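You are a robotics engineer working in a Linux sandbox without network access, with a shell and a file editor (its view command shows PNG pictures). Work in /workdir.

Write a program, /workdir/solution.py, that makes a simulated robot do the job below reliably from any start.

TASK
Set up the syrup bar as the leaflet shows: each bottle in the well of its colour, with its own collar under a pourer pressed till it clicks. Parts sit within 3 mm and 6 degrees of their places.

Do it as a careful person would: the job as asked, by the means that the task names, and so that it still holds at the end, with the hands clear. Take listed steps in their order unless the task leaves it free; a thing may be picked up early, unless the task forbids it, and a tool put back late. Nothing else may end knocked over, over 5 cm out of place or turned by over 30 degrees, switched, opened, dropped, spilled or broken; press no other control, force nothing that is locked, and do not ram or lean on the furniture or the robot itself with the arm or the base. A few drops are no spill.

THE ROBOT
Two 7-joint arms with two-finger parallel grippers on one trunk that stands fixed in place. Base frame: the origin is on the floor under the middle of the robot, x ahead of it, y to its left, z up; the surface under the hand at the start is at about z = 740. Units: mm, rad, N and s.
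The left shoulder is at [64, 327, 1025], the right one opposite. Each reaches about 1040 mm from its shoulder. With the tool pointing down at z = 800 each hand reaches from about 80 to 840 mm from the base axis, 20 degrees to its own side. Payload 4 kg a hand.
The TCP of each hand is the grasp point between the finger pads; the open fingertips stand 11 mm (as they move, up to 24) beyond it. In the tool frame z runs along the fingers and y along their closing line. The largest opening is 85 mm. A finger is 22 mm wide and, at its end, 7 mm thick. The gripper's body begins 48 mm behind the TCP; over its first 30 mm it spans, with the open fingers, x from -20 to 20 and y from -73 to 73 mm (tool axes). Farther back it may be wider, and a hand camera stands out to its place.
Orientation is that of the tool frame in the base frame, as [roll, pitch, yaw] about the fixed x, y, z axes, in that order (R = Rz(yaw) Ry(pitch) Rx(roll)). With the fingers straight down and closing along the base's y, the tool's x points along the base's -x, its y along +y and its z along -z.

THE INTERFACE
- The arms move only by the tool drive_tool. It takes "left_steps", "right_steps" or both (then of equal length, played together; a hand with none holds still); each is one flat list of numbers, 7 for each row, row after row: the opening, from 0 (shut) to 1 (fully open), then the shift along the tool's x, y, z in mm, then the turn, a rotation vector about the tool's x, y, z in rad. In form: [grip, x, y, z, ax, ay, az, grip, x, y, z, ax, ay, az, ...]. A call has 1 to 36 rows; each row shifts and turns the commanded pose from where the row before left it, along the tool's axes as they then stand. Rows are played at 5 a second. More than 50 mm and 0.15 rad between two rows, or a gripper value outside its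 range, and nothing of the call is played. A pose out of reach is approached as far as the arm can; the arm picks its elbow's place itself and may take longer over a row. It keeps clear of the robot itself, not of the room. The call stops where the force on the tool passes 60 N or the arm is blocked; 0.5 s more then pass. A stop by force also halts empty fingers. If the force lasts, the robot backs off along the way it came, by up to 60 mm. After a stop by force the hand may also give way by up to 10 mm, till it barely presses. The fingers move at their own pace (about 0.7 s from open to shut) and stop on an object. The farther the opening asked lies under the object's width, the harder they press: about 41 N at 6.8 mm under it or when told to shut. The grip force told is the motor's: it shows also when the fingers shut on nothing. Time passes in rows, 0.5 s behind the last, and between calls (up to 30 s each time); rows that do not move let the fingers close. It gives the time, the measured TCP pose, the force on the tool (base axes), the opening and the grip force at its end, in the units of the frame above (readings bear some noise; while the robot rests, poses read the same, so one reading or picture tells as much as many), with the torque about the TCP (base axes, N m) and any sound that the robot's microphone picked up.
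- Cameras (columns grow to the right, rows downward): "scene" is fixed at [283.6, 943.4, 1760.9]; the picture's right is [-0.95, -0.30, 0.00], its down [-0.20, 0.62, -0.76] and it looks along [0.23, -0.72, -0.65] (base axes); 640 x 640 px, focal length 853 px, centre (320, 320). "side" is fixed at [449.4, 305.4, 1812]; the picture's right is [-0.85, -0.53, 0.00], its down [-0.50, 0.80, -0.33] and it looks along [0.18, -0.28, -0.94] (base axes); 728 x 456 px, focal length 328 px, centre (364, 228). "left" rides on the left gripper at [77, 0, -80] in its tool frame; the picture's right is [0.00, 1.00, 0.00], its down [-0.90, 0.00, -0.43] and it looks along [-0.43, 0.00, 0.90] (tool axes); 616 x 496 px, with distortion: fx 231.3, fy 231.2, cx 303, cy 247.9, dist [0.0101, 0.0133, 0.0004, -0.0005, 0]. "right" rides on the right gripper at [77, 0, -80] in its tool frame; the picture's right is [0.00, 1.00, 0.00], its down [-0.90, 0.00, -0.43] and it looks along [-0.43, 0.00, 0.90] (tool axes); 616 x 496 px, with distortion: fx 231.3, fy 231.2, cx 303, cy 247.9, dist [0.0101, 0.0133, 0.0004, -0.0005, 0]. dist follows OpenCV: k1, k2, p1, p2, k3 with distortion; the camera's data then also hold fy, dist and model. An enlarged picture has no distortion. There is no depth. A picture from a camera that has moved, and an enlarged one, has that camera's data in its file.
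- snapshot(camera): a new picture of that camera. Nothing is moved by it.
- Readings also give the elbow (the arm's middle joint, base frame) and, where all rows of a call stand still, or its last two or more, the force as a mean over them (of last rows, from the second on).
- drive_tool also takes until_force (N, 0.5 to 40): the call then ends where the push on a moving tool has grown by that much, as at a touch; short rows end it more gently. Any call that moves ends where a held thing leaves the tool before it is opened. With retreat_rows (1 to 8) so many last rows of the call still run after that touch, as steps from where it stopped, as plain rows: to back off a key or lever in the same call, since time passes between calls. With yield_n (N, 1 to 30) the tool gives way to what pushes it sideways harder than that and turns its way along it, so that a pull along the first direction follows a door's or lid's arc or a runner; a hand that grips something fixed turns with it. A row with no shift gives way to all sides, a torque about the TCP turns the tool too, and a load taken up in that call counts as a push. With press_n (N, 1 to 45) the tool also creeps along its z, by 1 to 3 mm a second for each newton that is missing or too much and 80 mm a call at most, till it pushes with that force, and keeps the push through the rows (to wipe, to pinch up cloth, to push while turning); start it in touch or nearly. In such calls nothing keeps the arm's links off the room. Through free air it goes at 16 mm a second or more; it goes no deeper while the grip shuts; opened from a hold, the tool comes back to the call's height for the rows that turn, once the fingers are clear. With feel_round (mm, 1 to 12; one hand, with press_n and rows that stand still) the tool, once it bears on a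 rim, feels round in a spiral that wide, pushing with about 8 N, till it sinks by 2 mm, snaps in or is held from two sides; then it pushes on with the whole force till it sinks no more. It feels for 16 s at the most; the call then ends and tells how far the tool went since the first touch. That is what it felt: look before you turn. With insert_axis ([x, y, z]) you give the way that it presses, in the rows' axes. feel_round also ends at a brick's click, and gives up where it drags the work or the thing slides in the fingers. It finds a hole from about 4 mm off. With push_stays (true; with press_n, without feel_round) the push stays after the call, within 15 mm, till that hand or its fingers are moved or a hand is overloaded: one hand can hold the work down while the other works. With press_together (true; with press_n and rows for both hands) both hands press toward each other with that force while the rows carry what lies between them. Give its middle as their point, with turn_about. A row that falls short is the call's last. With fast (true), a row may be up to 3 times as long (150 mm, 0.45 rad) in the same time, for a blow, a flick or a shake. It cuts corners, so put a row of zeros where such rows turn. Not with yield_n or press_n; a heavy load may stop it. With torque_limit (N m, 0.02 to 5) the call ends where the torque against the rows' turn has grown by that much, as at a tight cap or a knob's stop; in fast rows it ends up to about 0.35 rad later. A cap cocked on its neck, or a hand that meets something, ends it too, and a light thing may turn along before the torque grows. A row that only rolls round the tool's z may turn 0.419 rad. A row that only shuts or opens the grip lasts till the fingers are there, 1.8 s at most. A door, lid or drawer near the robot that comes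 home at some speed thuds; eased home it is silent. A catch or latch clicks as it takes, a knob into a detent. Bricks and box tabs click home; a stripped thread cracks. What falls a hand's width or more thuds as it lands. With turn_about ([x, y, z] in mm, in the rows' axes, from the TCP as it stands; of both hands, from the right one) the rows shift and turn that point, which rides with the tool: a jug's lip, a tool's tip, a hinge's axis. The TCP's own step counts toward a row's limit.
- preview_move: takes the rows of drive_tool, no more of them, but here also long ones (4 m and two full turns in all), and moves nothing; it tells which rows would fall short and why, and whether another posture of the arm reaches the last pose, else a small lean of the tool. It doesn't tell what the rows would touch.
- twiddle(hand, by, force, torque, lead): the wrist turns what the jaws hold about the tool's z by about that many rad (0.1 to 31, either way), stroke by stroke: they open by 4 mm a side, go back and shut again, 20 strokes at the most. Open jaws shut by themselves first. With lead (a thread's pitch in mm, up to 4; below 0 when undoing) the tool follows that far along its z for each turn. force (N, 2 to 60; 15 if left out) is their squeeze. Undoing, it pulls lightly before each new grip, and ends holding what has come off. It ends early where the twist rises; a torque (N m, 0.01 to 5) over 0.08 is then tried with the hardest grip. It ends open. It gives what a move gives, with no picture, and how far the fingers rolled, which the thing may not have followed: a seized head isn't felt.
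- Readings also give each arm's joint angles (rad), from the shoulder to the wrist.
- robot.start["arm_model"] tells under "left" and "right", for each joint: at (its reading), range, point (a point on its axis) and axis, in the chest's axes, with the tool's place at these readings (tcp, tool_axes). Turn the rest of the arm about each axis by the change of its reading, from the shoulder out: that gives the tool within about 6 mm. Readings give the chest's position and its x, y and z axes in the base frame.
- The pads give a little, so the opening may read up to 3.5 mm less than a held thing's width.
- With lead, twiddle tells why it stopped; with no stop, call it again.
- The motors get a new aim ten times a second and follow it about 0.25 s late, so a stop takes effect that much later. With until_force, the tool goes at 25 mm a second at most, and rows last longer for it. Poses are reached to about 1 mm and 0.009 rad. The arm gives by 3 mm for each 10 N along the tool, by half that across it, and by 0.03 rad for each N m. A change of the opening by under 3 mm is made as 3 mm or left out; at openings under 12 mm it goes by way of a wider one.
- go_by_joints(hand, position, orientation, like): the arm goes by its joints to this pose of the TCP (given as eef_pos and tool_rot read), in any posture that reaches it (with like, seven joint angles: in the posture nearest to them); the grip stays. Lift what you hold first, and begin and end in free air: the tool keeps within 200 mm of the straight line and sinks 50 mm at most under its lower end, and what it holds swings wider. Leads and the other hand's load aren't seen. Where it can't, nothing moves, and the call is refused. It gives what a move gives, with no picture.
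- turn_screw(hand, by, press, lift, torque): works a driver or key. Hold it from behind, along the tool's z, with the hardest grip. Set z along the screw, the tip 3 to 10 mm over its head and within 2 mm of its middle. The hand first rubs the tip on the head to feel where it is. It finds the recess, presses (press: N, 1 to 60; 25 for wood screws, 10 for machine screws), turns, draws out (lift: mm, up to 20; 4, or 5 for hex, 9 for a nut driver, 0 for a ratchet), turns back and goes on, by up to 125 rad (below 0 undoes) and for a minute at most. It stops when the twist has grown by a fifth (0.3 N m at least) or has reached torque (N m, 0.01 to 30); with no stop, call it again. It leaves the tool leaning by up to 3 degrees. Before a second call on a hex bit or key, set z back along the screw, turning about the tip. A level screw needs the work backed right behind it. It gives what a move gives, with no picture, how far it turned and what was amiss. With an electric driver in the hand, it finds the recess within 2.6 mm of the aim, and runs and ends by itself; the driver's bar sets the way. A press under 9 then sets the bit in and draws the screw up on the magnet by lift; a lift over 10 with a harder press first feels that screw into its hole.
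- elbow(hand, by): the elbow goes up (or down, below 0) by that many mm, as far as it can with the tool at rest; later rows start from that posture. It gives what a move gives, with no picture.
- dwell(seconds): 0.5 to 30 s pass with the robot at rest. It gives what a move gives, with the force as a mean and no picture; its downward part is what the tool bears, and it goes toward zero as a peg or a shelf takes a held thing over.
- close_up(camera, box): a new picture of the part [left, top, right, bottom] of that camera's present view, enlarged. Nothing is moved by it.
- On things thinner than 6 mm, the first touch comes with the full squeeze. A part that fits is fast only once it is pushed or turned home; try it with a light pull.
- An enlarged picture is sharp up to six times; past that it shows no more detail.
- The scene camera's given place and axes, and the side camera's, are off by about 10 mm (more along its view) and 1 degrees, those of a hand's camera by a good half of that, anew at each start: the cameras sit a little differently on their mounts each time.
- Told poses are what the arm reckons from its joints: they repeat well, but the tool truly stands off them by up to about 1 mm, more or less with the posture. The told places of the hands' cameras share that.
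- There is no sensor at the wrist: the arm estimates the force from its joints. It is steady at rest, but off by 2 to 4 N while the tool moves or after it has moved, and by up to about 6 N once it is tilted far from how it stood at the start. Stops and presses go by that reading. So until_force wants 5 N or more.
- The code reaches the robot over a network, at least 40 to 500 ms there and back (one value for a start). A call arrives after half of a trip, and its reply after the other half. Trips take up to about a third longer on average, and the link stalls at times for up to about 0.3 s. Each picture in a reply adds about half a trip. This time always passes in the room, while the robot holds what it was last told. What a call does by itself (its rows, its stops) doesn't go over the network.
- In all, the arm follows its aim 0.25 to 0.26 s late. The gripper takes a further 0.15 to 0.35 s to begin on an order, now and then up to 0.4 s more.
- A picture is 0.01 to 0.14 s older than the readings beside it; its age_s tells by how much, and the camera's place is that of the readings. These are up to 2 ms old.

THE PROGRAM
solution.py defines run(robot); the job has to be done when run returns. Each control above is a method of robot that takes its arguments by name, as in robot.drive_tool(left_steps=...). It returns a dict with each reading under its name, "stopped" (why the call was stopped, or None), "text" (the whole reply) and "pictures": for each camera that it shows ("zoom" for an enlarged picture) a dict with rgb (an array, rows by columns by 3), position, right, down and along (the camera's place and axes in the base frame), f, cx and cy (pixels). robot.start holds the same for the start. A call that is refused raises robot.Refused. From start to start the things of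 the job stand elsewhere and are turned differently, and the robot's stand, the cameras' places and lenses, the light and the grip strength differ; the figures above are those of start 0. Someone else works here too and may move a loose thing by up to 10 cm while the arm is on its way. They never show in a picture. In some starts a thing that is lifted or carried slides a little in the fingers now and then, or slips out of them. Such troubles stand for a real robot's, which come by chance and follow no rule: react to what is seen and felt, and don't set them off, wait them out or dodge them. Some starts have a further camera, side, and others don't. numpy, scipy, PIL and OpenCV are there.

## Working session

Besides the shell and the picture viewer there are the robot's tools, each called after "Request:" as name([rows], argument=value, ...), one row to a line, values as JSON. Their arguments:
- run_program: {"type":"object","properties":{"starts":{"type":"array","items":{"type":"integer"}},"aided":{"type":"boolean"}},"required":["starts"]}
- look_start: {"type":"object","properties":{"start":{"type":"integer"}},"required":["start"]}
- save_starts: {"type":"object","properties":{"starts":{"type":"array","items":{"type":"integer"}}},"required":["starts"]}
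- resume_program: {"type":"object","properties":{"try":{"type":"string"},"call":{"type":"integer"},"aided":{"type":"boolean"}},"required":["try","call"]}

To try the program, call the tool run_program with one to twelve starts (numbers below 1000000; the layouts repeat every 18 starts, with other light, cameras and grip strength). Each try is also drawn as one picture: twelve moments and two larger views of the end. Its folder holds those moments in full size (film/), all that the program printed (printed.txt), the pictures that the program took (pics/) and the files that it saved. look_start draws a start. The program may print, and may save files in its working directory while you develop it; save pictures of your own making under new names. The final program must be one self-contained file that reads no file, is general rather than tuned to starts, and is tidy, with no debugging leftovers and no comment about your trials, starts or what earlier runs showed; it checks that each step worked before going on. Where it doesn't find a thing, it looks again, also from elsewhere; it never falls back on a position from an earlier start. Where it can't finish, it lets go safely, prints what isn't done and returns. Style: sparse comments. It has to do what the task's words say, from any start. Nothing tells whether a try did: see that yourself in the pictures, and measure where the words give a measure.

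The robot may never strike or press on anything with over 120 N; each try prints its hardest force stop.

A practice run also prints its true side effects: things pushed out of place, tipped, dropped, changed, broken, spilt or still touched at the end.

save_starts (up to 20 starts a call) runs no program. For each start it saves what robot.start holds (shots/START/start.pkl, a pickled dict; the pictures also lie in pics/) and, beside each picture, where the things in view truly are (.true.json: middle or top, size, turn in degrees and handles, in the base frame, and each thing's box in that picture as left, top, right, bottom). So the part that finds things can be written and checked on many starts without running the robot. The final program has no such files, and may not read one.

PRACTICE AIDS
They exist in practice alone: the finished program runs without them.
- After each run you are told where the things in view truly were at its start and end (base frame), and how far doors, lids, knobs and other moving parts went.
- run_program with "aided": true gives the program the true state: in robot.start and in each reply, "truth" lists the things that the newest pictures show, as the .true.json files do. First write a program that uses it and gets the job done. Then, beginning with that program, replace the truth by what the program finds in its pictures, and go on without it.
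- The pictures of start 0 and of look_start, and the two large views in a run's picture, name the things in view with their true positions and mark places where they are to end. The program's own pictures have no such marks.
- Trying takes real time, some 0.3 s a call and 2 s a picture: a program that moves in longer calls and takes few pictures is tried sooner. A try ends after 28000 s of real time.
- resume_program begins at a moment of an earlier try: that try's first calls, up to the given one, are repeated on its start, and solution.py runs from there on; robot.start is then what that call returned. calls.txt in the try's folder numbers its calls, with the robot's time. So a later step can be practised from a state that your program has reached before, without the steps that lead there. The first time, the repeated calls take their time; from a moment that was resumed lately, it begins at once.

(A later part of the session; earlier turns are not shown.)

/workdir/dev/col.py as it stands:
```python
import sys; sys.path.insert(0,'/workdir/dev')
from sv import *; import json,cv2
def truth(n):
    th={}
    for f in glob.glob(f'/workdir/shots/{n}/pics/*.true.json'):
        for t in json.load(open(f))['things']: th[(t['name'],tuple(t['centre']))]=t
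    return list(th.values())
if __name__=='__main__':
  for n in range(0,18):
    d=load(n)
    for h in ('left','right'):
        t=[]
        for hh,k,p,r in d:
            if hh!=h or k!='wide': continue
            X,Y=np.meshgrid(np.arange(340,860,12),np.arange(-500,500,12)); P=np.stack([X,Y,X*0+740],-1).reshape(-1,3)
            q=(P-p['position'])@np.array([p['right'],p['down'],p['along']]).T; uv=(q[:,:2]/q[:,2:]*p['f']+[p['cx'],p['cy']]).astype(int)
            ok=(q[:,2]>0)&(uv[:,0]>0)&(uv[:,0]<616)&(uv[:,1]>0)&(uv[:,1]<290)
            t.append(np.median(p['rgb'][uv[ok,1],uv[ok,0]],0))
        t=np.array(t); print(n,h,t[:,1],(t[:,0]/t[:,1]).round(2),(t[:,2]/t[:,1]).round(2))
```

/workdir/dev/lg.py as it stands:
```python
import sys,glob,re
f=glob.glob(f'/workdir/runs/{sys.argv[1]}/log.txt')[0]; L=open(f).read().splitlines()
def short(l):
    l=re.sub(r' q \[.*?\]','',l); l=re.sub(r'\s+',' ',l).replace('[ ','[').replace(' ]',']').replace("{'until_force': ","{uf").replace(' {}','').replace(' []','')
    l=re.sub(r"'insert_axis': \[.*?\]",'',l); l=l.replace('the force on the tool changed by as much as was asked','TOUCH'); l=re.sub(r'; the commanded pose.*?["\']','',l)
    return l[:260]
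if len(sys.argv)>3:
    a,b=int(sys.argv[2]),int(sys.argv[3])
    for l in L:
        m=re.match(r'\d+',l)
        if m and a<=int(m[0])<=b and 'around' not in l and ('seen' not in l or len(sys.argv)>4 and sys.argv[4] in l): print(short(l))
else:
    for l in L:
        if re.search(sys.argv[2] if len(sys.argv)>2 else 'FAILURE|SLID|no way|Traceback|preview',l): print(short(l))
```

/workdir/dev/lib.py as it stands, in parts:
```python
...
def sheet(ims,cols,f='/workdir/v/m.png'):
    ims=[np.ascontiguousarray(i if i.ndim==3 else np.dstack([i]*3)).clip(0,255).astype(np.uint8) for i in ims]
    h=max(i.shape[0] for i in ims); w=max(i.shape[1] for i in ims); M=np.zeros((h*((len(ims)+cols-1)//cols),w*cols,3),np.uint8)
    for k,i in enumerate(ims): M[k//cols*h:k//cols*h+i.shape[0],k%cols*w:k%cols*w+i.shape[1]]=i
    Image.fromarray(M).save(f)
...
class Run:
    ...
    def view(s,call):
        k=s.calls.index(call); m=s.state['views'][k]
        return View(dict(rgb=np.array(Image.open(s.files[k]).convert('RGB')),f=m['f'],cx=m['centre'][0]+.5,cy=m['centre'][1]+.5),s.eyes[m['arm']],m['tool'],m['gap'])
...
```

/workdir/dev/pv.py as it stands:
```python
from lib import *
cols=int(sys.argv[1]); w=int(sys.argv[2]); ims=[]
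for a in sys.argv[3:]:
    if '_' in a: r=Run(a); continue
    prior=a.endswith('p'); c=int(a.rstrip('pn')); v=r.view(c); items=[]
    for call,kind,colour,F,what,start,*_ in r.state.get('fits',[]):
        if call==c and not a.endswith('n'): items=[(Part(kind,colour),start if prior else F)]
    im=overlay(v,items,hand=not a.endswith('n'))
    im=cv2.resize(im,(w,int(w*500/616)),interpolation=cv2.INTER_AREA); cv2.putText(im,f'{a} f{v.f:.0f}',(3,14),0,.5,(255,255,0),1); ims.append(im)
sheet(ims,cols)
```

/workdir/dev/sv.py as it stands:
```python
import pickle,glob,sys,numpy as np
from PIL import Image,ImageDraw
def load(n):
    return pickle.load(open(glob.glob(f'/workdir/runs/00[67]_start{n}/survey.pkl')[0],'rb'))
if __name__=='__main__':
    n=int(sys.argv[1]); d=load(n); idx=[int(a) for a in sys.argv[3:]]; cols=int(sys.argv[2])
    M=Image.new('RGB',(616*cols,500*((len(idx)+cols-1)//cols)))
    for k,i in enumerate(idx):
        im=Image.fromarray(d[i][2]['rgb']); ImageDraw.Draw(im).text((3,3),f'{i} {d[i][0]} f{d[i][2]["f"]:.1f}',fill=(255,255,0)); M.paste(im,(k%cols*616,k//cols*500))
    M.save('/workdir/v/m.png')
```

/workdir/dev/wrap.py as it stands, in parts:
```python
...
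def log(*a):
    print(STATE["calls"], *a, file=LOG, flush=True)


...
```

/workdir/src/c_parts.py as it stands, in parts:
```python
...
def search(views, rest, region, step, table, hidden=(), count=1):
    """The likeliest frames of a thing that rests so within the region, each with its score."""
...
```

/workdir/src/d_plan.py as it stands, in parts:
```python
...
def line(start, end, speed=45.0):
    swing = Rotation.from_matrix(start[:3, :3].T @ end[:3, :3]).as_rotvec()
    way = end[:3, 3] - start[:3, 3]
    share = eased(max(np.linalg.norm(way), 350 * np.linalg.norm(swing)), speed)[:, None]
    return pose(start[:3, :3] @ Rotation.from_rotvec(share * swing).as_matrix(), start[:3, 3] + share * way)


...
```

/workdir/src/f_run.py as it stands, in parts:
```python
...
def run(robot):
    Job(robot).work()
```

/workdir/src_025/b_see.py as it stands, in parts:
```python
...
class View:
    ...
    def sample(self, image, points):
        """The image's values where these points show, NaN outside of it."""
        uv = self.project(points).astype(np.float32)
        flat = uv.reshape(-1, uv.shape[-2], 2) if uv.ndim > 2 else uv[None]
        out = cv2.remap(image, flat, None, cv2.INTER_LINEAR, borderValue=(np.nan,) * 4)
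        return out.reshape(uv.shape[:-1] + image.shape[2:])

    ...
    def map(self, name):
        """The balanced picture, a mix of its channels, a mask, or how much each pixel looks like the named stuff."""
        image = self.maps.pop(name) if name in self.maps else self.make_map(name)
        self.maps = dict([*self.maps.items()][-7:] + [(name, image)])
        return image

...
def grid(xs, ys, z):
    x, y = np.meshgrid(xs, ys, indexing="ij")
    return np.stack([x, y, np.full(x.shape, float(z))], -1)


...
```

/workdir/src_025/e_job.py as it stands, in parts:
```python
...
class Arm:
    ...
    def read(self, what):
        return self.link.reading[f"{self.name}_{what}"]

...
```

Request:
run_program(starts=[52,37,42,43,44,45])

```text
start 52: the program ran to its end; ended at 1299 s after 690 calls; force stops 0; side effects: none; picture: runs/026_start52/film.png
truly, at the start (base frame, mm): red syrup bottle middle [471.0, 224.0, 814.0], turned -57.0 degrees; red collar middle [735.0, 253.0, 746.0], turned 98.0 degrees; yellow syrup bottle middle [579.0, 303.0, 814.0], turned -75.0 degrees; yellow collar middle [829.0, -78.0, 746.0], turned -75.0 degrees; green syrup bottle middle [818.0, 254.0, 814.0], turned 97.0 degrees; green collar middle [650.0, 248.0, 746.0], turned -1.0 degrees; purple syrup bottle middle [794.0, 357.0, 814.0], turned 34.0 degrees; purple collar middle [485.0, 76.0, 746.0], turned 13.0 degrees; blue syrup bottle middle [680.0, 395.0, 814.0], turned -136.0 degrees; blue collar middle [539.0, -265.0, 746.0], turned -98.0 degrees; white straw cup middle [404.0, -110.0, 800.0], turned 123.0 degrees; sign post middle [691.0, -477.0, 844.0], turned -72.0 degrees; sign post middle [753.0, -457.0, 844.0], turned -72.0 degrees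; pink sign middle [612.0, -345.0, 765.0], turned -7.0 degrees; black pourer middle [524.0, 147.0, 756.0], turned 6.0 degrees; black pourer middle [480.0, 3.0, 756.0], turned -132.0 degrees
truly, at the end (base frame, mm): red syrup bottle middle [680.0, 130.0, 820.0], turned -54.0 degrees; red collar middle [681.0, 130.0, 874.0], turned 97.0 degrees; yellow syrup bottle middle [680.0, 58.0, 820.0], turned -87.0 degrees; yellow collar middle [680.0, 58.0, 874.0], turned -69.0 degrees; green syrup bottle middle [680.0, -14.0, 820.0], turned 85.0 degrees; green collar middle [680.0, -14.0, 874.0], turned -1.0 degrees; purple syrup bottle middle [680.0, -86.0, 820.0], turned -2.0 degrees; purple collar middle [680.0, -86.0, 874.0], turned -12.0 degrees; blue syrup bottle middle [680.0, -159.0, 820.0], turned -136.0 degrees; blue collar middle [680.0, -159.0, 874.0], turned -110.0 degrees; white straw cup middle [680.0, -230.0, 806.0], turned 147.0 degrees; sign post middle [736.0, -195.0, 850.0], turned -47.0 degrees; sign post middle [736.0, 93.0, 850.0], turned -36.0 degrees; pink sign middle [736.0, -50.0, 961.0], turned -90.0 degrees; black pourer middle [680.0, -159.0, 906.0], turned -178.0 degrees; black pourer middle [680.0, -14.0, 906.0], turned -156.0 degrees
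Looking again: the red bottle slipped out.
Looking again: the pourer slipped out.
The syrup bar is set up.
calls 690 clock 1299.1 real 1166 surveys 3

start 37: the program ran to its end; ended at 1014 s after 575 calls; force stops 0; side effects: none; picture: runs/026_start37/film.png
truly, at the start (base frame, mm): red syrup bottle middle [622.0, 385.0, 814.0], turned 89.0 degrees; red collar middle [447.0, 285.0, 746.0], turned 167.0 degrees; yellow syrup bottle middle [852.0, 491.0, 814.0], turned -145.0 degrees; yellow collar middle [497.0, -261.0, 746.0], turned 158.0 degrees; green syrup bottle middle [755.0, 385.0, 814.0], turned 108.0 degrees; green collar middle [719.0, 499.0, 746.0], turned 10.0 degrees; purple syrup bottle middle [493.0, 428.0, 814.0], turned 92.0 degrees; purple collar middle [824.0, 165.0, 746.0], turned -26.0 degrees; blue syrup bottle middle [530.0, 325.0, 814.0], turned -138.0 degrees; blue collar middle [393.0, 129.0, 746.0], turned -162.0 degrees; white straw cup middle [541.0, -85.0, 800.0], turned -101.0 degrees; sign post middle [703.0, -364.0, 844.0], turned -100.0 degrees; sign post middle [768.0, -375.0, 844.0], turned -100.0 degrees; pink sign middle [795.0, -148.0, 765.0], turned -99.0 degrees; black pourer middle [778.0, 84.0, 756.0], turned -135.0 degrees; black pourer middle [555.0, 12.0, 756.0], turned -137.0 degrees
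truly, at the end (base frame, mm): red syrup bottle middle [680.0, 230.0, 820.0], turned 89.0 degrees; red collar middle [681.0, 230.0, 874.0], turned -144.0 degrees; yellow syrup bottle middle [680.0, 158.0, 820.0], turned -133.0 degrees; yellow collar middle [680.0, 158.0, 874.0], turned -179.0 degrees; green syrup bottle middle [680.0, 86.0, 820.0], turned 96.0 degrees; green collar middle [680.0, 86.0, 874.0], turned -23.0 degrees; purple syrup bottle middle [680.0, 14.0, 820.0], turned 56.0 degrees; purple collar middle [681.0, 14.0, 874.0], turned -39.0 degrees; blue syrup bottle middle [680.0, -58.0, 820.0], turned -123.0 degrees; blue collar middle [680.0, -58.0, 874.0], turned -148.0 degrees; white straw cup middle [680.0, -130.0, 806.0], turned -88.0 degrees; sign post middle [736.0, -94.0, 850.0], turned -88.0 degrees; sign post middle [736.0, 194.0, 850.0], turned -87.0 degrees; pink sign middle [736.0, 49.0, 961.0], turned -90.0 degrees; black pourer middle [680.0, 14.0, 906.0], turned 158.0 degrees; black pourer middle [680.0, 158.0, 906.0], turned 167.0 degrees
The syrup bar is set up.
calls 575 clock 1013.5 real 995 surveys 1

start 42: the program ran to its end; ended at 891 s after 548 calls; force stops 0; side effects: none; picture: runs/026_start42/film.png
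truly, at the start (base frame, mm): red syrup bottle middle [729.0, 435.0, 814.0], turned 85.0 degrees; red collar middle [565.0, -198.0, 746.0], turned -50.0 degrees; yellow syrup bottle middle [814.0, 243.0, 814.0], turned -136.0 degrees; yellow collar middle [841.0, 53.0, 746.0], turned -149.0 degrees; green syrup bottle middle [529.0, 278.0, 814.0], turned -96.0 degrees; green collar middle [542.0, -63.0, 746.0], turned -119.0 degrees; purple syrup bottle middle [661.0, 266.0, 814.0], turned -125.0 degrees; purple collar middle [821.0, -7.0, 746.0], turned 172.0 degrees; blue syrup bottle middle [537.0, 196.0, 814.0], turned -106.0 degrees; blue collar middle [813.0, -179.0, 746.0], turned 63.0 degrees; white straw cup middle [377.0, 51.0, 800.0], turned -39.0 degrees; sign post middle [547.0, -461.0, 844.0], turned -92.0 degrees; sign post middle [613.0, -463.0, 844.0], turned -92.0 degrees; pink sign middle [684.0, -375.0, 765.0], turned 3.0 degrees; black pourer middle [762.0, 337.0, 756.0], turned 4.0 degrees; black pourer middle [539.0, 33.0, 756.0], turned 6.0 degrees
truly, at the end (base frame, mm): red syrup bottle middle [681.0, 130.0, 820.0], turned 73.0 degrees; red collar middle [681.0, 130.0, 874.0], turned -26.0 degrees; yellow syrup bottle middle [680.0, 57.0, 820.0], turned -148.0 degrees; yellow collar middle [680.0, 58.0, 874.0], turned -136.0 degrees; green syrup bottle middle [680.0, -14.0, 820.0], turned -108.0 degrees; green collar middle [680.0, -14.0, 874.0], turned -118.0 degrees; purple syrup bottle middle [680.0, -86.0, 820.0], turned -149.0 degrees; purple collar middle [681.0, -86.0, 874.0], turned -175.0 degrees; blue syrup bottle middle [680.0, -158.0, 820.0], turned -131.0 degrees; blue collar middle [680.0, -158.0, 874.0], turned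 61.0 degrees; white straw cup middle [681.0, -230.0, 806.0], turned -39.0 degrees; sign post middle [736.0, 94.0, 850.0], turned -91.0 degrees; sign post middle [736.0, -194.0, 850.0], turned -68.0 degrees; pink sign middle [736.0, -50.0, 961.0], turned -90.0 degrees; black pourer middle [680.0, -14.0, 906.0], turned 177.0 degrees; black pourer middle [680.0, 57.0, 906.0], turned -156.0 degrees
The syrup bar is set up.
calls 548 clock 891.1 real 775 surveys 1

start 43: the program ran to its end; ended at 1092 s after 690 calls; force stops 0; side effects: none; picture: runs/026_start43/film.png
truly, at the start (base frame, mm): red syrup bottle middle [458.0, 11.0, 814.0], turned 3.0 degrees; red collar middle [700.0, 290.0, 746.0], turned -112.0 degrees; yellow syrup bottle middle [806.0, 79.0, 814.0], turned 94.0 degrees; yellow collar middle [377.0, -177.0, 746.0], turned 125.0 degrees; green syrup bottle middle [533.0, 382.0, 814.0], turned 38.0 degrees; green collar middle [787.0, 343.0, 746.0], turned -120.0 degrees; purple syrup bottle middle [693.0, 427.0, 814.0], turned -3.0 degrees; purple collar middle [763.0, 254.0, 746.0], turned 31.0 degrees; blue syrup bottle middle [561.0, 186.0, 814.0], turned 23.0 degrees; blue collar middle [536.0, -274.0, 746.0], turned 108.0 degrees; white straw cup middle [820.0, -258.0, 800.0], turned -50.0 degrees; sign post middle [651.0, -428.0, 844.0], turned -92.0 degrees; sign post middle [717.0, -430.0, 844.0], turned -92.0 degrees; pink sign middle [585.0, -521.0, 765.0], turned -8.0 degrees; black pourer middle [800.0, 164.0, 756.0], turned -47.0 degrees; black pourer middle [446.0, -194.0, 756.0], turned -85.0 degrees
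truly, at the end (base frame, mm): red syrup bottle middle [680.0, 129.0, 820.0], turned 15.0 degrees; red collar middle [681.0, 130.0, 874.0], turned -114.0 degrees; yellow syrup bottle middle [680.0, 58.0, 820.0], turned 76.0 degrees; yellow collar middle [680.0, 58.0, 874.0], turned 141.0 degrees; green syrup bottle middle [680.0, -14.0, 820.0], turned 15.0 degrees; green collar middle [680.0, -14.0, 874.0], turned -144.0 degrees; purple syrup bottle middle [680.0, -87.0, 820.0], turned -39.0 degrees; purple collar middle [680.0, -87.0, 874.0], turned 31.0 degrees; blue syrup bottle middle [680.0, -159.0, 820.0], turned -1.0 degrees; blue collar middle [680.0, -159.0, 874.0], turned 112.0 degrees; white straw cup middle [680.0, -230.0, 806.0], turned -26.0 degrees; sign post middle [736.0, 94.0, 850.0], turned -93.0 degrees; sign post middle [736.0, -194.0, 850.0], turned -80.0 degrees; pink sign middle [736.0, -51.0, 961.0], turned -90.0 degrees; black pourer middle [680.0, -14.0, 906.0], turned 146.0 degrees; black pourer middle [680.0, 58.0, 906.0], turned 169.0 degrees
Looking again: the yellow bottle slipped out.
Looking again: the pourer slipped out.
The syrup bar is set up.
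calls 690 clock 1092.1 real 995 surveys 3

start 44: the program ran to its end; ended at 1263 s after 834 calls; force stops 0; side effects: sy post0 is still touched; picture: runs/026_start44/film.png
truly, at the start (base frame, mm): red syrup bottle middle [723.0, 260.0, 814.0], turned 156.0 degrees; red collar middle [534.0, 30.0, 746.0], turned 109.0 degrees; yellow syrup bottle middle [784.0, 85.0, 814.0], turned -153.0 degrees; yellow collar middle [830.0, -46.0, 746.0], turned 114.0 degrees; green syrup bottle middle [604.0, 252.0, 814.0], turned -128.0 degrees; green collar middle [459.0, -11.0, 746.0], turned -84.0 degrees; purple syrup bottle middle [721.0, 184.0, 814.0], turned -3.0 degrees; purple collar middle [803.0, 227.0, 746.0], turned 24.0 degrees; blue syrup bottle middle [732.0, 392.0, 814.0], turned 6.0 degrees; blue collar middle [430.0, -236.0, 746.0], turned -9.0 degrees; white straw cup middle [798.0, -275.0, 800.0], turned 85.0 degrees; sign post middle [507.0, -427.0, 844.0], turned -56.0 degrees; sign post middle [561.0, -390.0, 844.0], turned -56.0 degrees; pink sign middle [657.0, -590.0, 765.0], turned -178.0 degrees; black pourer middle [460.0, 116.0, 756.0], turned 104.0 degrees; black pourer middle [592.0, -53.0, 756.0], turned -40.0 degrees
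truly, at the end (base frame, mm): red syrup bottle middle [680.0, 80.0, 820.0], turned 144.0 degrees; red collar middle [680.0, 80.0, 874.0], turned 74.0 degrees; yellow syrup bottle middle [679.0, 8.0, 820.0], turned -153.0 degrees; yellow collar middle [680.0, 8.0, 874.0], turned 88.0 degrees; green syrup bottle middle [680.0, -64.0, 820.0], turned -126.0 degrees; green collar middle [680.0, -65.0, 874.0], turned -140.0 degrees; purple syrup bottle middle [680.0, -135.0, 820.0], turned -25.0 degrees; purple collar middle [680.0, -135.0, 874.0], turned -2.0 degrees; blue syrup bottle middle [680.0, -208.0, 820.0], turned -7.0 degrees; blue collar middle [681.0, -207.0, 874.0], turned -34.0 degrees; white straw cup middle [680.0, -280.0, 806.0], turned 109.0 degrees; sign post middle [207.0, 96.0, 747.0], turned -32.0 degrees; sign post middle [736.0, -244.0, 850.0], turned -56.0 degrees; pink sign middle [657.0, -590.0, 765.0], turned -178.0 degrees; black pourer middle [680.0, -208.0, 906.0], turned -88.0 degrees; black pourer middle [680.0, -64.0, 906.0], turned -177.0 degrees
Looking again: the purple bottle slipped out.
Looking again: the post slipped out.
Looking again: the post is not in sight.
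Looking again: the post is not where it was.
Looking again: the post is not where it was.
Looking again: the post is not in sight.
Looking again: the post is not where it was.
Stopped: the post is not where it was.
Not done: post, sign.
calls 834 clock 1262.8 real 1150 surveys 8

start 45: the program ran to its end; ended at 917 s after 588 calls; force stops 0; side effects: none; picture: runs/026_start45/film.png
truly, at the start (base frame, mm): red syrup bottle middle [639.0, 340.0, 814.0], turned -55.0 degrees; red collar middle [822.0, -149.0, 746.0], turned 180.0 degrees; yellow syrup bottle middle [780.0, 97.0, 814.0], turned 86.0 degrees; yellow collar middle [415.0, 99.0, 746.0], turned 167.0 degrees; green syrup bottle middle [762.0, 386.0, 814.0], turned 123.0 degrees; green collar middle [481.0, 33.0, 746.0], turned 120.0 degrees; purple syrup bottle middle [541.0, -146.0, 814.0], turned 166.0 degrees; purple collar middle [558.0, 9.0, 746.0], turned 63.0 degrees; blue syrup bottle middle [819.0, 178.0, 814.0], turned -11.0 degrees; blue collar middle [520.0, 96.0, 746.0], turned -94.0 degrees; white straw cup middle [548.0, -271.0, 800.0], turned -153.0 degrees; sign post middle [540.0, -484.0, 844.0], turned -92.0 degrees; sign post middle [606.0, -485.0, 844.0], turned -92.0 degrees; pink sign middle [706.0, -402.0, 765.0], turned 6.0 degrees; black pourer middle [565.0, 188.0, 756.0], turned 104.0 degrees; black pourer middle [795.0, -38.0, 756.0], turned -38.0 degrees
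truly, at the end (base frame, mm): red syrup bottle middle [680.0, 81.0, 820.0], turned -67.0 degrees; red collar middle [680.0, 81.0, 874.0], turned -157.0 degrees; yellow syrup bottle middle [680.0, 8.0, 820.0], turned 86.0 degrees; yellow collar middle [680.0, 8.0, 874.0], turned -178.0 degrees; green syrup bottle middle [680.0, -63.0, 820.0], turned 99.0 degrees; green collar middle [680.0, -63.0, 874.0], turned 144.0 degrees; purple syrup bottle middle [680.0, -136.0, 820.0], turned 165.0 degrees; purple collar middle [681.0, -136.0, 874.0], turned 50.0 degrees; blue syrup bottle middle [680.0, -209.0, 820.0], turned -35.0 degrees; blue collar middle [680.0, -208.0, 874.0], turned -119.0 degrees; white straw cup middle [680.0, -280.0, 806.0], turned -153.0 degrees; sign post middle [736.0, 44.0, 850.0], turned -91.0 degrees; sign post middle [736.0, -245.0, 850.0], turned -80.0 degrees; pink sign middle [736.0, -101.0, 961.0], turned -90.0 degrees; black pourer middle [680.0, -209.0, 906.0], turned 169.0 degrees; black pourer middle [680.0, 8.0, 906.0], turned 145.0 degrees
Looking again: the pourer is not where it was.
The syrup bar is set up.
calls 588 clock 916.7 real 803 surveys 2
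```

```bash
cd /workdir/dev; python3 lg.py 026_start44 | cut -c1-200; grep -n "post" ../runs/026_start44/log.txt | grep -v around | cut -c1-220 | head -30
```

```text
95 FAILURE the purple bottle slipped out
537 FAILURE the post slipped out
582 FAILURE the post is not in sight
630 FAILURE the post is not where it was
683 FAILURE the post is not where it was
731 FAILURE the post is not in sight
774 FAILURE the post is not where it was
830 FAILURE the post is not where it was
25:42 seen post  [(0.9, 559.7, -390.3, 1), (0.77, 505.5, -427.5, 1), (0.22, 709.9, 553.3, 0), (0.21, 875.8, 554.7, 0)]
126:143 seen post  [(0.96, 505.1, -427.2, 1), (0.93, 559.6, -390.1, 1), (0.24, 719.5, 549.6, 0), (0.2, 887.7, 555.6, 0)]
553:505 plan post right 0.14 direct pick [ 558.1 -390.1  930. ] [ 0. 10. -0.] 32.0 place [ 733.9 -244.2  936. ] [ 0. 10. -0.] 26.0
559:511 inspect post [0.4 0.2 0. ] 0.0 0.93 colour 1 at [ 560.  -389.9  739.5]
575:525 confirm post [-0.2 -0.1 -0.2] 0.2 0.94
578:525 plan post right 0.72 direct pick [ 501.1 -430.1  930.8] [36. 28. -0.] 32.0 place [731.5  40.8 936.8] [36. 28. -0.] 26.0
583:531 inspect post [1.  0.1 0. ] 0.0 0.93 colour 1 at [ 506.1 -427.1  739.5]
590:537 FAILURE the post slipped out
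609:582 seen post  [(0.28, 286.6, 211.7, 0), (0.22, 667.4, 552.9, 0), (0.1, 316.0, 176.7, 0)]
610:582 seen post on rack [(0.1, 675.7, -106.0, 0), (0.09, 714.6, -120.5, 0), (0.08, 608.9, -102.1, 0)]
613:582 FAILURE the post is not in sight
631:622 seen post  [(0.36, 282.7, 210.2, 0), (0.17, 321.8, 208.9, 0), (0.08, 732.5, 546.1, 0)]
634:622 plan post left 0.94 direct pick [177.   53.2 765.7] [-124.  -45.   -0.] 32.0 place [733.5  62.9 934.7] [-84.  45.  -0.] 26.0
639:630 inspect post [-1.1  3.2  0. ] 1.1 0.3 colour 1 at [281.6 213.4 746.5]
640:630 FAILURE the post is not where it was
659:675 seen post  [(0.39, 283.0, 214.2, 0), (0.14, 290.4, 128.8, 0), (0.12, 324.8, 200.9, 0)]
662:675 plan post left 0.94 direct pick [178.5  56.4 765.7] [-124.  -45.   -0.] 32.0 place [733.5  62.9 934.7] [-84.  45.  -0.] 26.0
667:683 inspect post [-0.4  1.6  0. ] 0.9 0.29 colour 1 at [282.6 215.8 746.5]
668:683 FAILURE the post is not where it was
688:731 seen post  [(0.28, 289.8, 214.8, 0), (0.16, 317.5, 211.2, 0), (0.13, 297.6, 123.6, 0)]
689:731 seen post on rack [(0.13, 631.0, -60.3, 0), (0.09, 704.2, -78.0, 0)]
692:731 FAILURE the post is not in sight
709:768 seen post  [(0.33, 288.2, 217.9, 0), (0.27, 479.4, 553.1, 0), (0.26, 670.1, 553.3, 0)]
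712:768 plan post left 0.64 direct pick [181.8  61.5 765.7] [-124.  -45.   -0.] 32.0 place [733.5  62.9 934.7] [-84.  45.  -0.] 26.0
716:774 inspect post [-2.9  1.1  0. ] 1.6 0.28 colour 1 at [285.3 219.  746.5]
717:774 FAILURE the post is not where it was
737:822 seen post  [(0.43, 283.0, 213.4, 0), (0.15, 289.3, 136.6, 0), (0.15, 319.0, 207.9, 0)]
740:822 plan post left 0.94 direct pick [180.5  54.3 765.7] [-123.  -45.   -0.] 32.0 place [733.5  62.9 934.7] [-84.  45.  -0.] 26.0
745:830 inspect post [-2.2 -0.6  0. ] 0.4 0.3 colour 1 at [280.8 212.8 746.5]
746:830 FAILURE the post is not where it was
```

View /workdir/runs/026_start44/film.png

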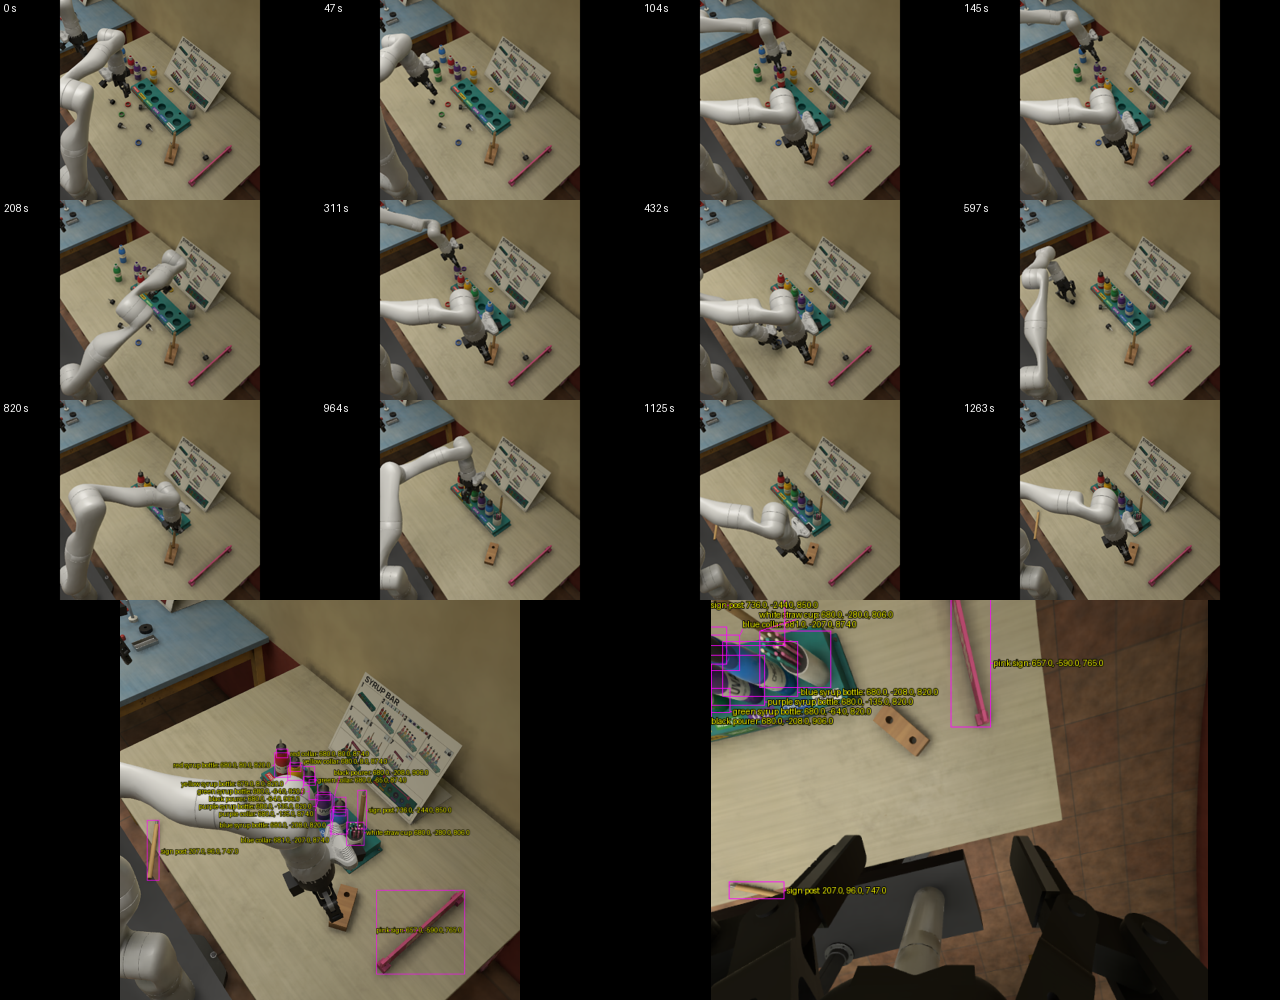

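```bash
cd /workdir/dev; export OMP_NUM_THREADS=1; cat > t28.py <<'E'
from lib import *
ims=[]
for name,lo,hi in (('026_start44',540,582),('026_start37',0,42),('026_start42',0,42),('026_start45',0,42)):
    r=Run(name); vs=[v for v in (r.view(c) for c in r.calls if lo<=c<=hi) if v.f<250]
    G=grid(np.arange(1150,0,-4.),np.arange(1000,-1000,-4.),740)
    acc=np.zeros(G.shape); W=np.zeros(G.shape[:2])
    for v in vs:
        s=v.sample(np.where(v.map('hand')[...,None],np.float32('nan'),v.map('rgb')),G); w=(1/np.linalg.norm(G-v.place,axis=-1))**4*np.isfinite(s[...,0])*(((G-v.place)@v.axes[2])>10)
        acc+=np.nan_to_num(s)*w[...,None]; W+=w
    im=(acc/(W[...,None]+1e-20)*170).clip(0,255).astype(np.uint8).copy()
    for x in range(100,1150,100): cv2.line(im,(0,(1150-x)//4),(8,(1150-x)//4),(255,255,0)); cv2.putText(im,str(x),(10,(1150-x)//4+4),0,.35,(255,255,0))
    for y in range(-900,1000,200): cv2.line(im,((1000-y)//4,0),((1000-y)//4,8),(255,255,0)); cv2.putText(im,str(y),((1000-y)//4-12,20),0,.35,(255,255,0))
    cv2.rectangle(im,((1000-560)//4,(1150-1000)//4),((1000+640)//4,(1150-300)//4),(0,255,255))
    ims.append(cv2.resize(im,None,fx=1.5,fy=1.5))
sheet(ims,2)
E
python3 t28.py; sed -n 586,592p ../runs/026_start44/log.txt | cut -c1-250
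```

```text
534   right 7 {'until_force': 8} at [ 501.8 -430.   931. ] [36.1 28.  -0.1] err [-0.3  0.   0.2] F [-0.1, -1.0, 0.3] gap 32.5 q [-59.  25. -39. 112. -15.  34.  72.] []
535   right 2 {} at [ 501.7 -430.   931. ] [36.1 28.  -0.1] err [-0.3  0.   0.2] F [0.0, -1.1, 0.5] gap 13.9 q [-59.  25. -39. 112. -15.  34.  72.] []
536   right 4 {} at [ 501.3 -429.9  973.9] [36.1 28.  -0.1] err [-0.8  0.1  1.1] F [-0.5, 0.3, -0.6] gap 13.9 q [-60.  21. -40. 108. -16.  42.  71.] []
537   right 27 {} at [ 615.  -198.9 1079.9] [35.9 27.8 -0.1] err [-116.3 -239.6   98.9] F [-1.2, -0.6, 0.5] gap 0.0 q [-15.  21. -31.  83.  -1.  52.  25.] ['heard: thud', 'stopped in row 12 (right hand): the held thing left the tool; the commanded po
537 FAILURE the post slipped out
538   right 4 {} at [ 614.4 -199.  1122.5] [36.  27.9 -0.2] err [-0.6 -0.1  0.6] F [0.5, -1.3, -0.3] gap 0.0 q [-15.  20. -31.  77.  -1.  59.  24.] []
539   right 2 {} at [ 614.5 -199.2 1122.2] [36.1 27.9 -0.1] err [-0.4 -0.3  0.1] F [0.4, -1.3, -0.2] gap 85.3 q [-15.  20. -31.  77.  -1.  59.  24.] []
```

View /workdir/v/m.png

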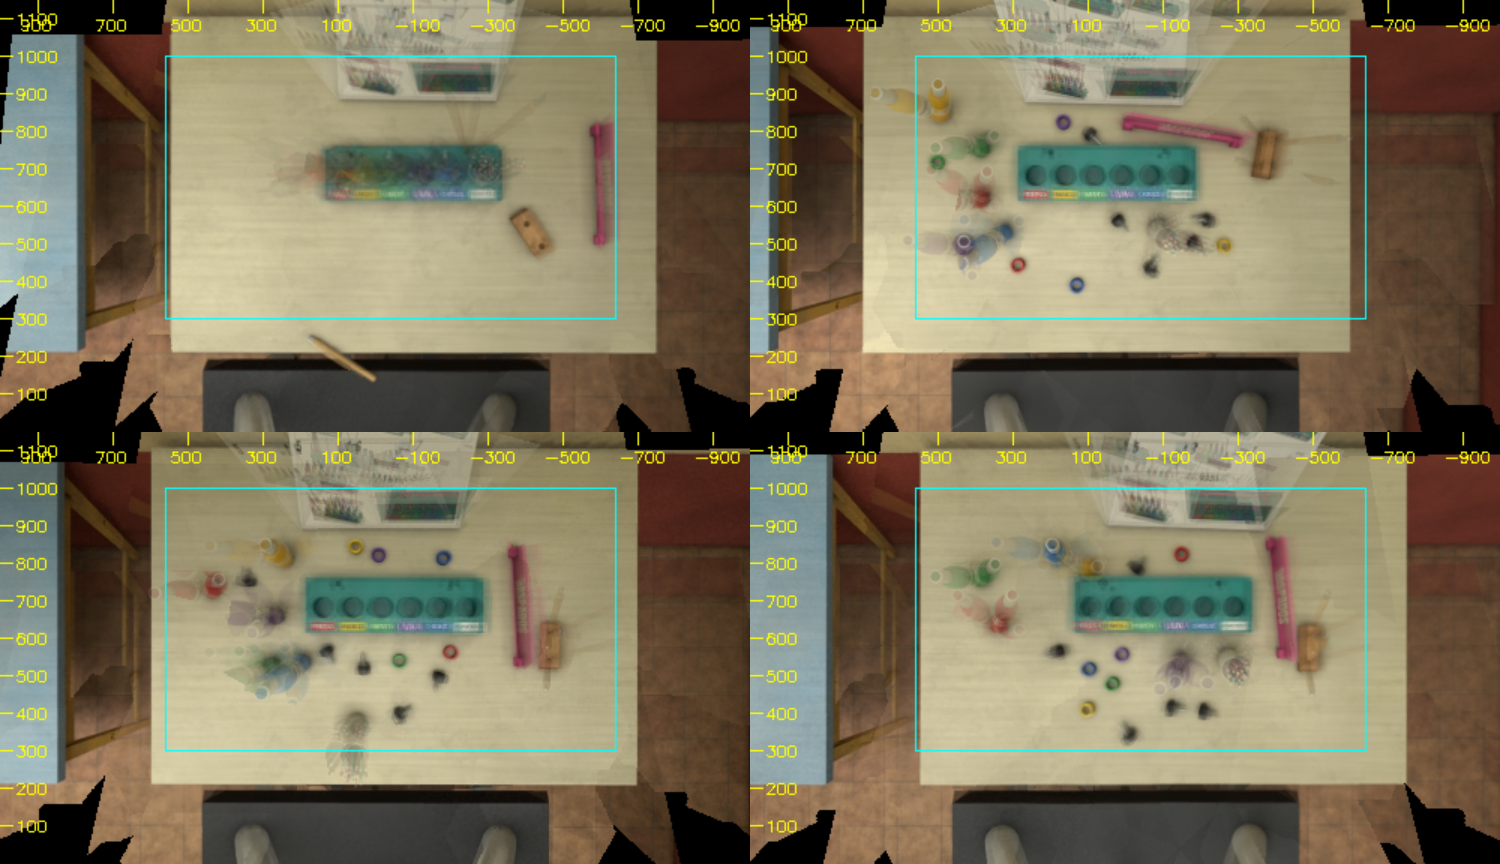

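```bash
cd /workdir/dev; export OMP_NUM_THREADS=1; python3 pv.py 2 600 026_start44 628 630 773 774 2>&1 | tail -3; cat > t29.py <<'E'
import glob,re,numpy as np
for f in sorted(glob.glob('/workdir/runs/0[12]*/log.txt')):
    L=open(f).read().split('\n'); run=f.split('/')[-2]
    if int(run[:3])<14: continue
    for i,l in enumerate(L):
        if 'FAILURE' in l and 'slipped' in l:
            name=l.split('the ',1)[1].split(' slipped')[0]
            mv=[x for x in L[:i] if ' at [' in x and ' err ' in x]; stop=[x for x in mv[-4:] if 'left the tool' in x] or mv[-1:]
            at=np.array(re.search(r'at \[(.*?)\]',stop[0]).group(1).split(),float)
            plan=[x for x in L[:i] if ' plan ' in x][-1]; pk=np.array(re.search(r'pick \[(.*?)\]',plan).group(1).split(),float)
            seen=[x for x in L[i:] if 'seen '+name in x][:1]
            prev=[x for x in L[:i] if 'seen '+name in x and 'rack' not in x][-1:]
            c=eval(seen[0][seen[0].index('['):]) if seen else []; p=eval(prev[0][prev[0].index('['):]) if prev else []
            new=[e for e in c if e[0]>0.33 and all(np.hypot(e[1]-q[1],e[2]-q[2])>8 for q in p if q[0]>0.33)][:1]
            print(run[:11],name[-6:],'h',round(at[2]-pk[2]),'at',at[:2].round(),'->',[(e[1:],round(np.hypot(e[1]-at[0],e[2]-at[1]))) for e in new])
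E
python3 t29.py
```

```text
  File "/workdir/dev/lib.py", line 52, in view
    k=s.calls.index(call); m=s.state['views'][k]
ValueError: 773 is not in list
015_start2 bottle h 204 at [657. 405.] -> []
015_start2 bottle h 41 at [543. 288.] -> []
015_start3 pourer h 161 at [ 580. -387.] -> [((542.6, -425.3, 0), 53)]
016_start6 pourer h 118 at [510. -60.] -> [((525.5, -68.5, 0), 17)]
016_start8 bottle h 42 at [599. 255.] -> []
017_start21 cup h 43 at [ 851. -466.] -> [((787.9, -280.5, 0), 197)]
020_start35 sign h 42 at [ 818. -161.] -> [((841.5, -117.2, 1), 50)]
021_start22 bottle h 43 at [502. 127.] -> []
021_start22 pourer h 150 at [574. 166.] -> [((597.9, 212.9, 1), 53)]
021_start33 bottle h 42 at [776. -23.] -> []
021_start34 pourer h 174 at [557. -38.] -> [((416.8, 246.5, 0), 317)]
021_start34 pourer h 216 at [430. 249.] -> [((348.3, 372.1, 1), 148)]
022_start24 bottle h 43 at [728. 435.] -> []
023_start38 bottle h 42 at [764. 214.] -> []
023_start41 pourer h 177 at [809. 167.] -> [((830.7, 152.6, 0), 26)]
025_start52 pourer h 188 at [560.  40.] -> []
026_start43 bottle h 42 at [802.  81.] -> []
026_start43 pourer h 67 at [ 549. -141.] -> [((584.9, -118.2, 1), 42)]
026_start44 bottle h 42 at [717. 185.] -> []
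026_start44 post h 149 at [ 615. -199.] -> []
026_start52 bottle h 42 at [467. 222.] -> []
026_start52 pourer h 42 at [482.   5.] -> [((560.6, -160.4, 0), 183)]
```

View /workdir/v/m.png

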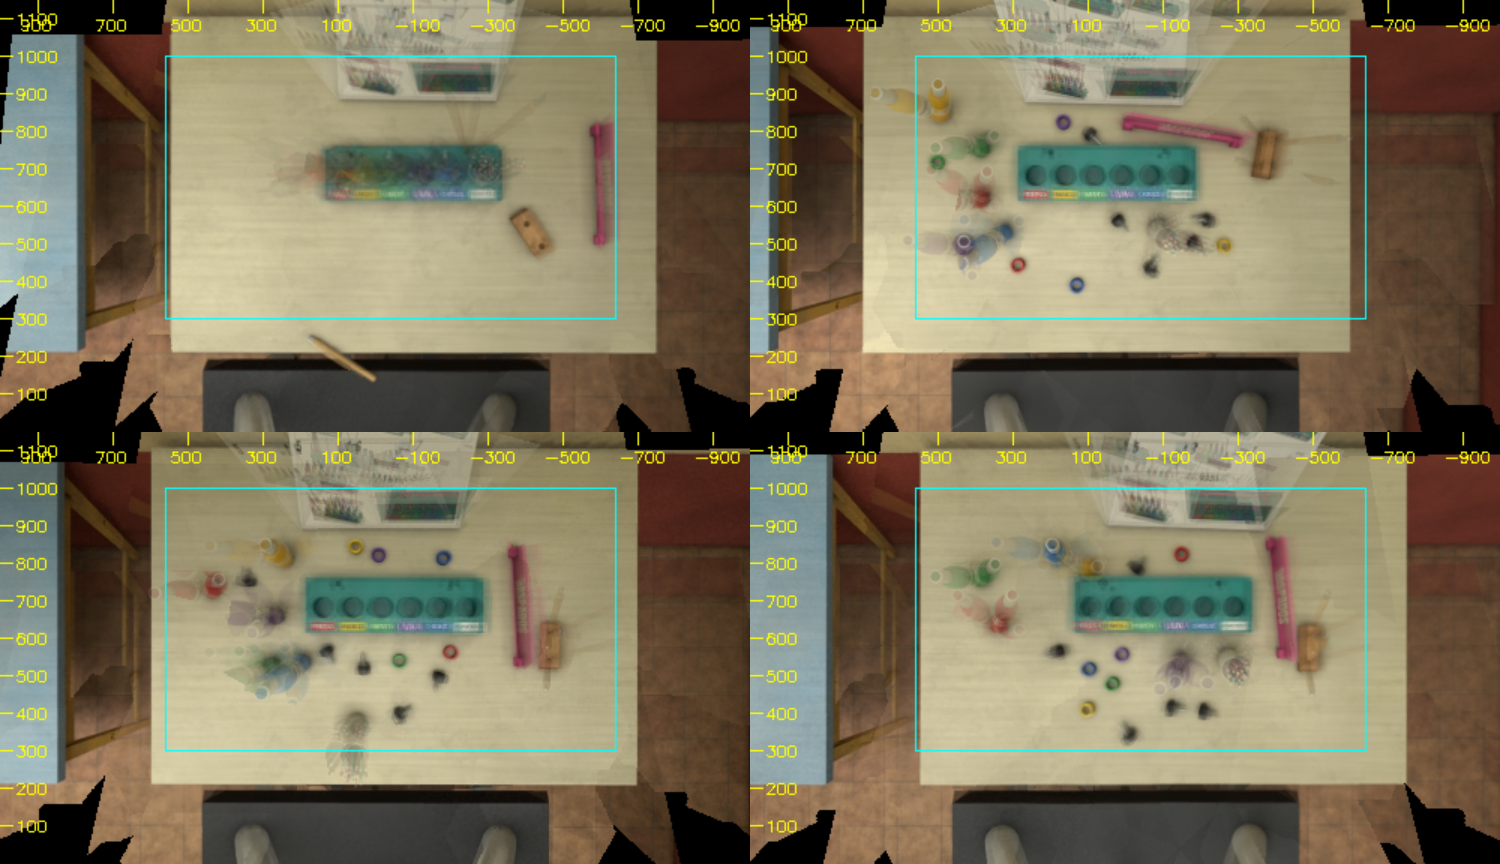

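```bash
cd /workdir/dev; export OMP_NUM_THREADS=1; python3 -c "
from lib import *
r=Run('026_start44'); print([c for c in r.calls if c>590][:40])
sheet([r.view(c).rgb for c in (628,630)]+[r.view(c).rgb for c in r.calls if 600<c<622 and r.view(c).f<250][:2],2)"
```

```text
[593, 596, 599, 602, 607, 610, 613, 616, 619, 622, 628, 630, 635, 638, 641, 644, 647, 650, 651, 654, 655, 660, 663, 666, 669, 672, 675, 681, 683, 688, 691, 694, 697, 700, 703, 706, 707, 710, 711, 716]
```

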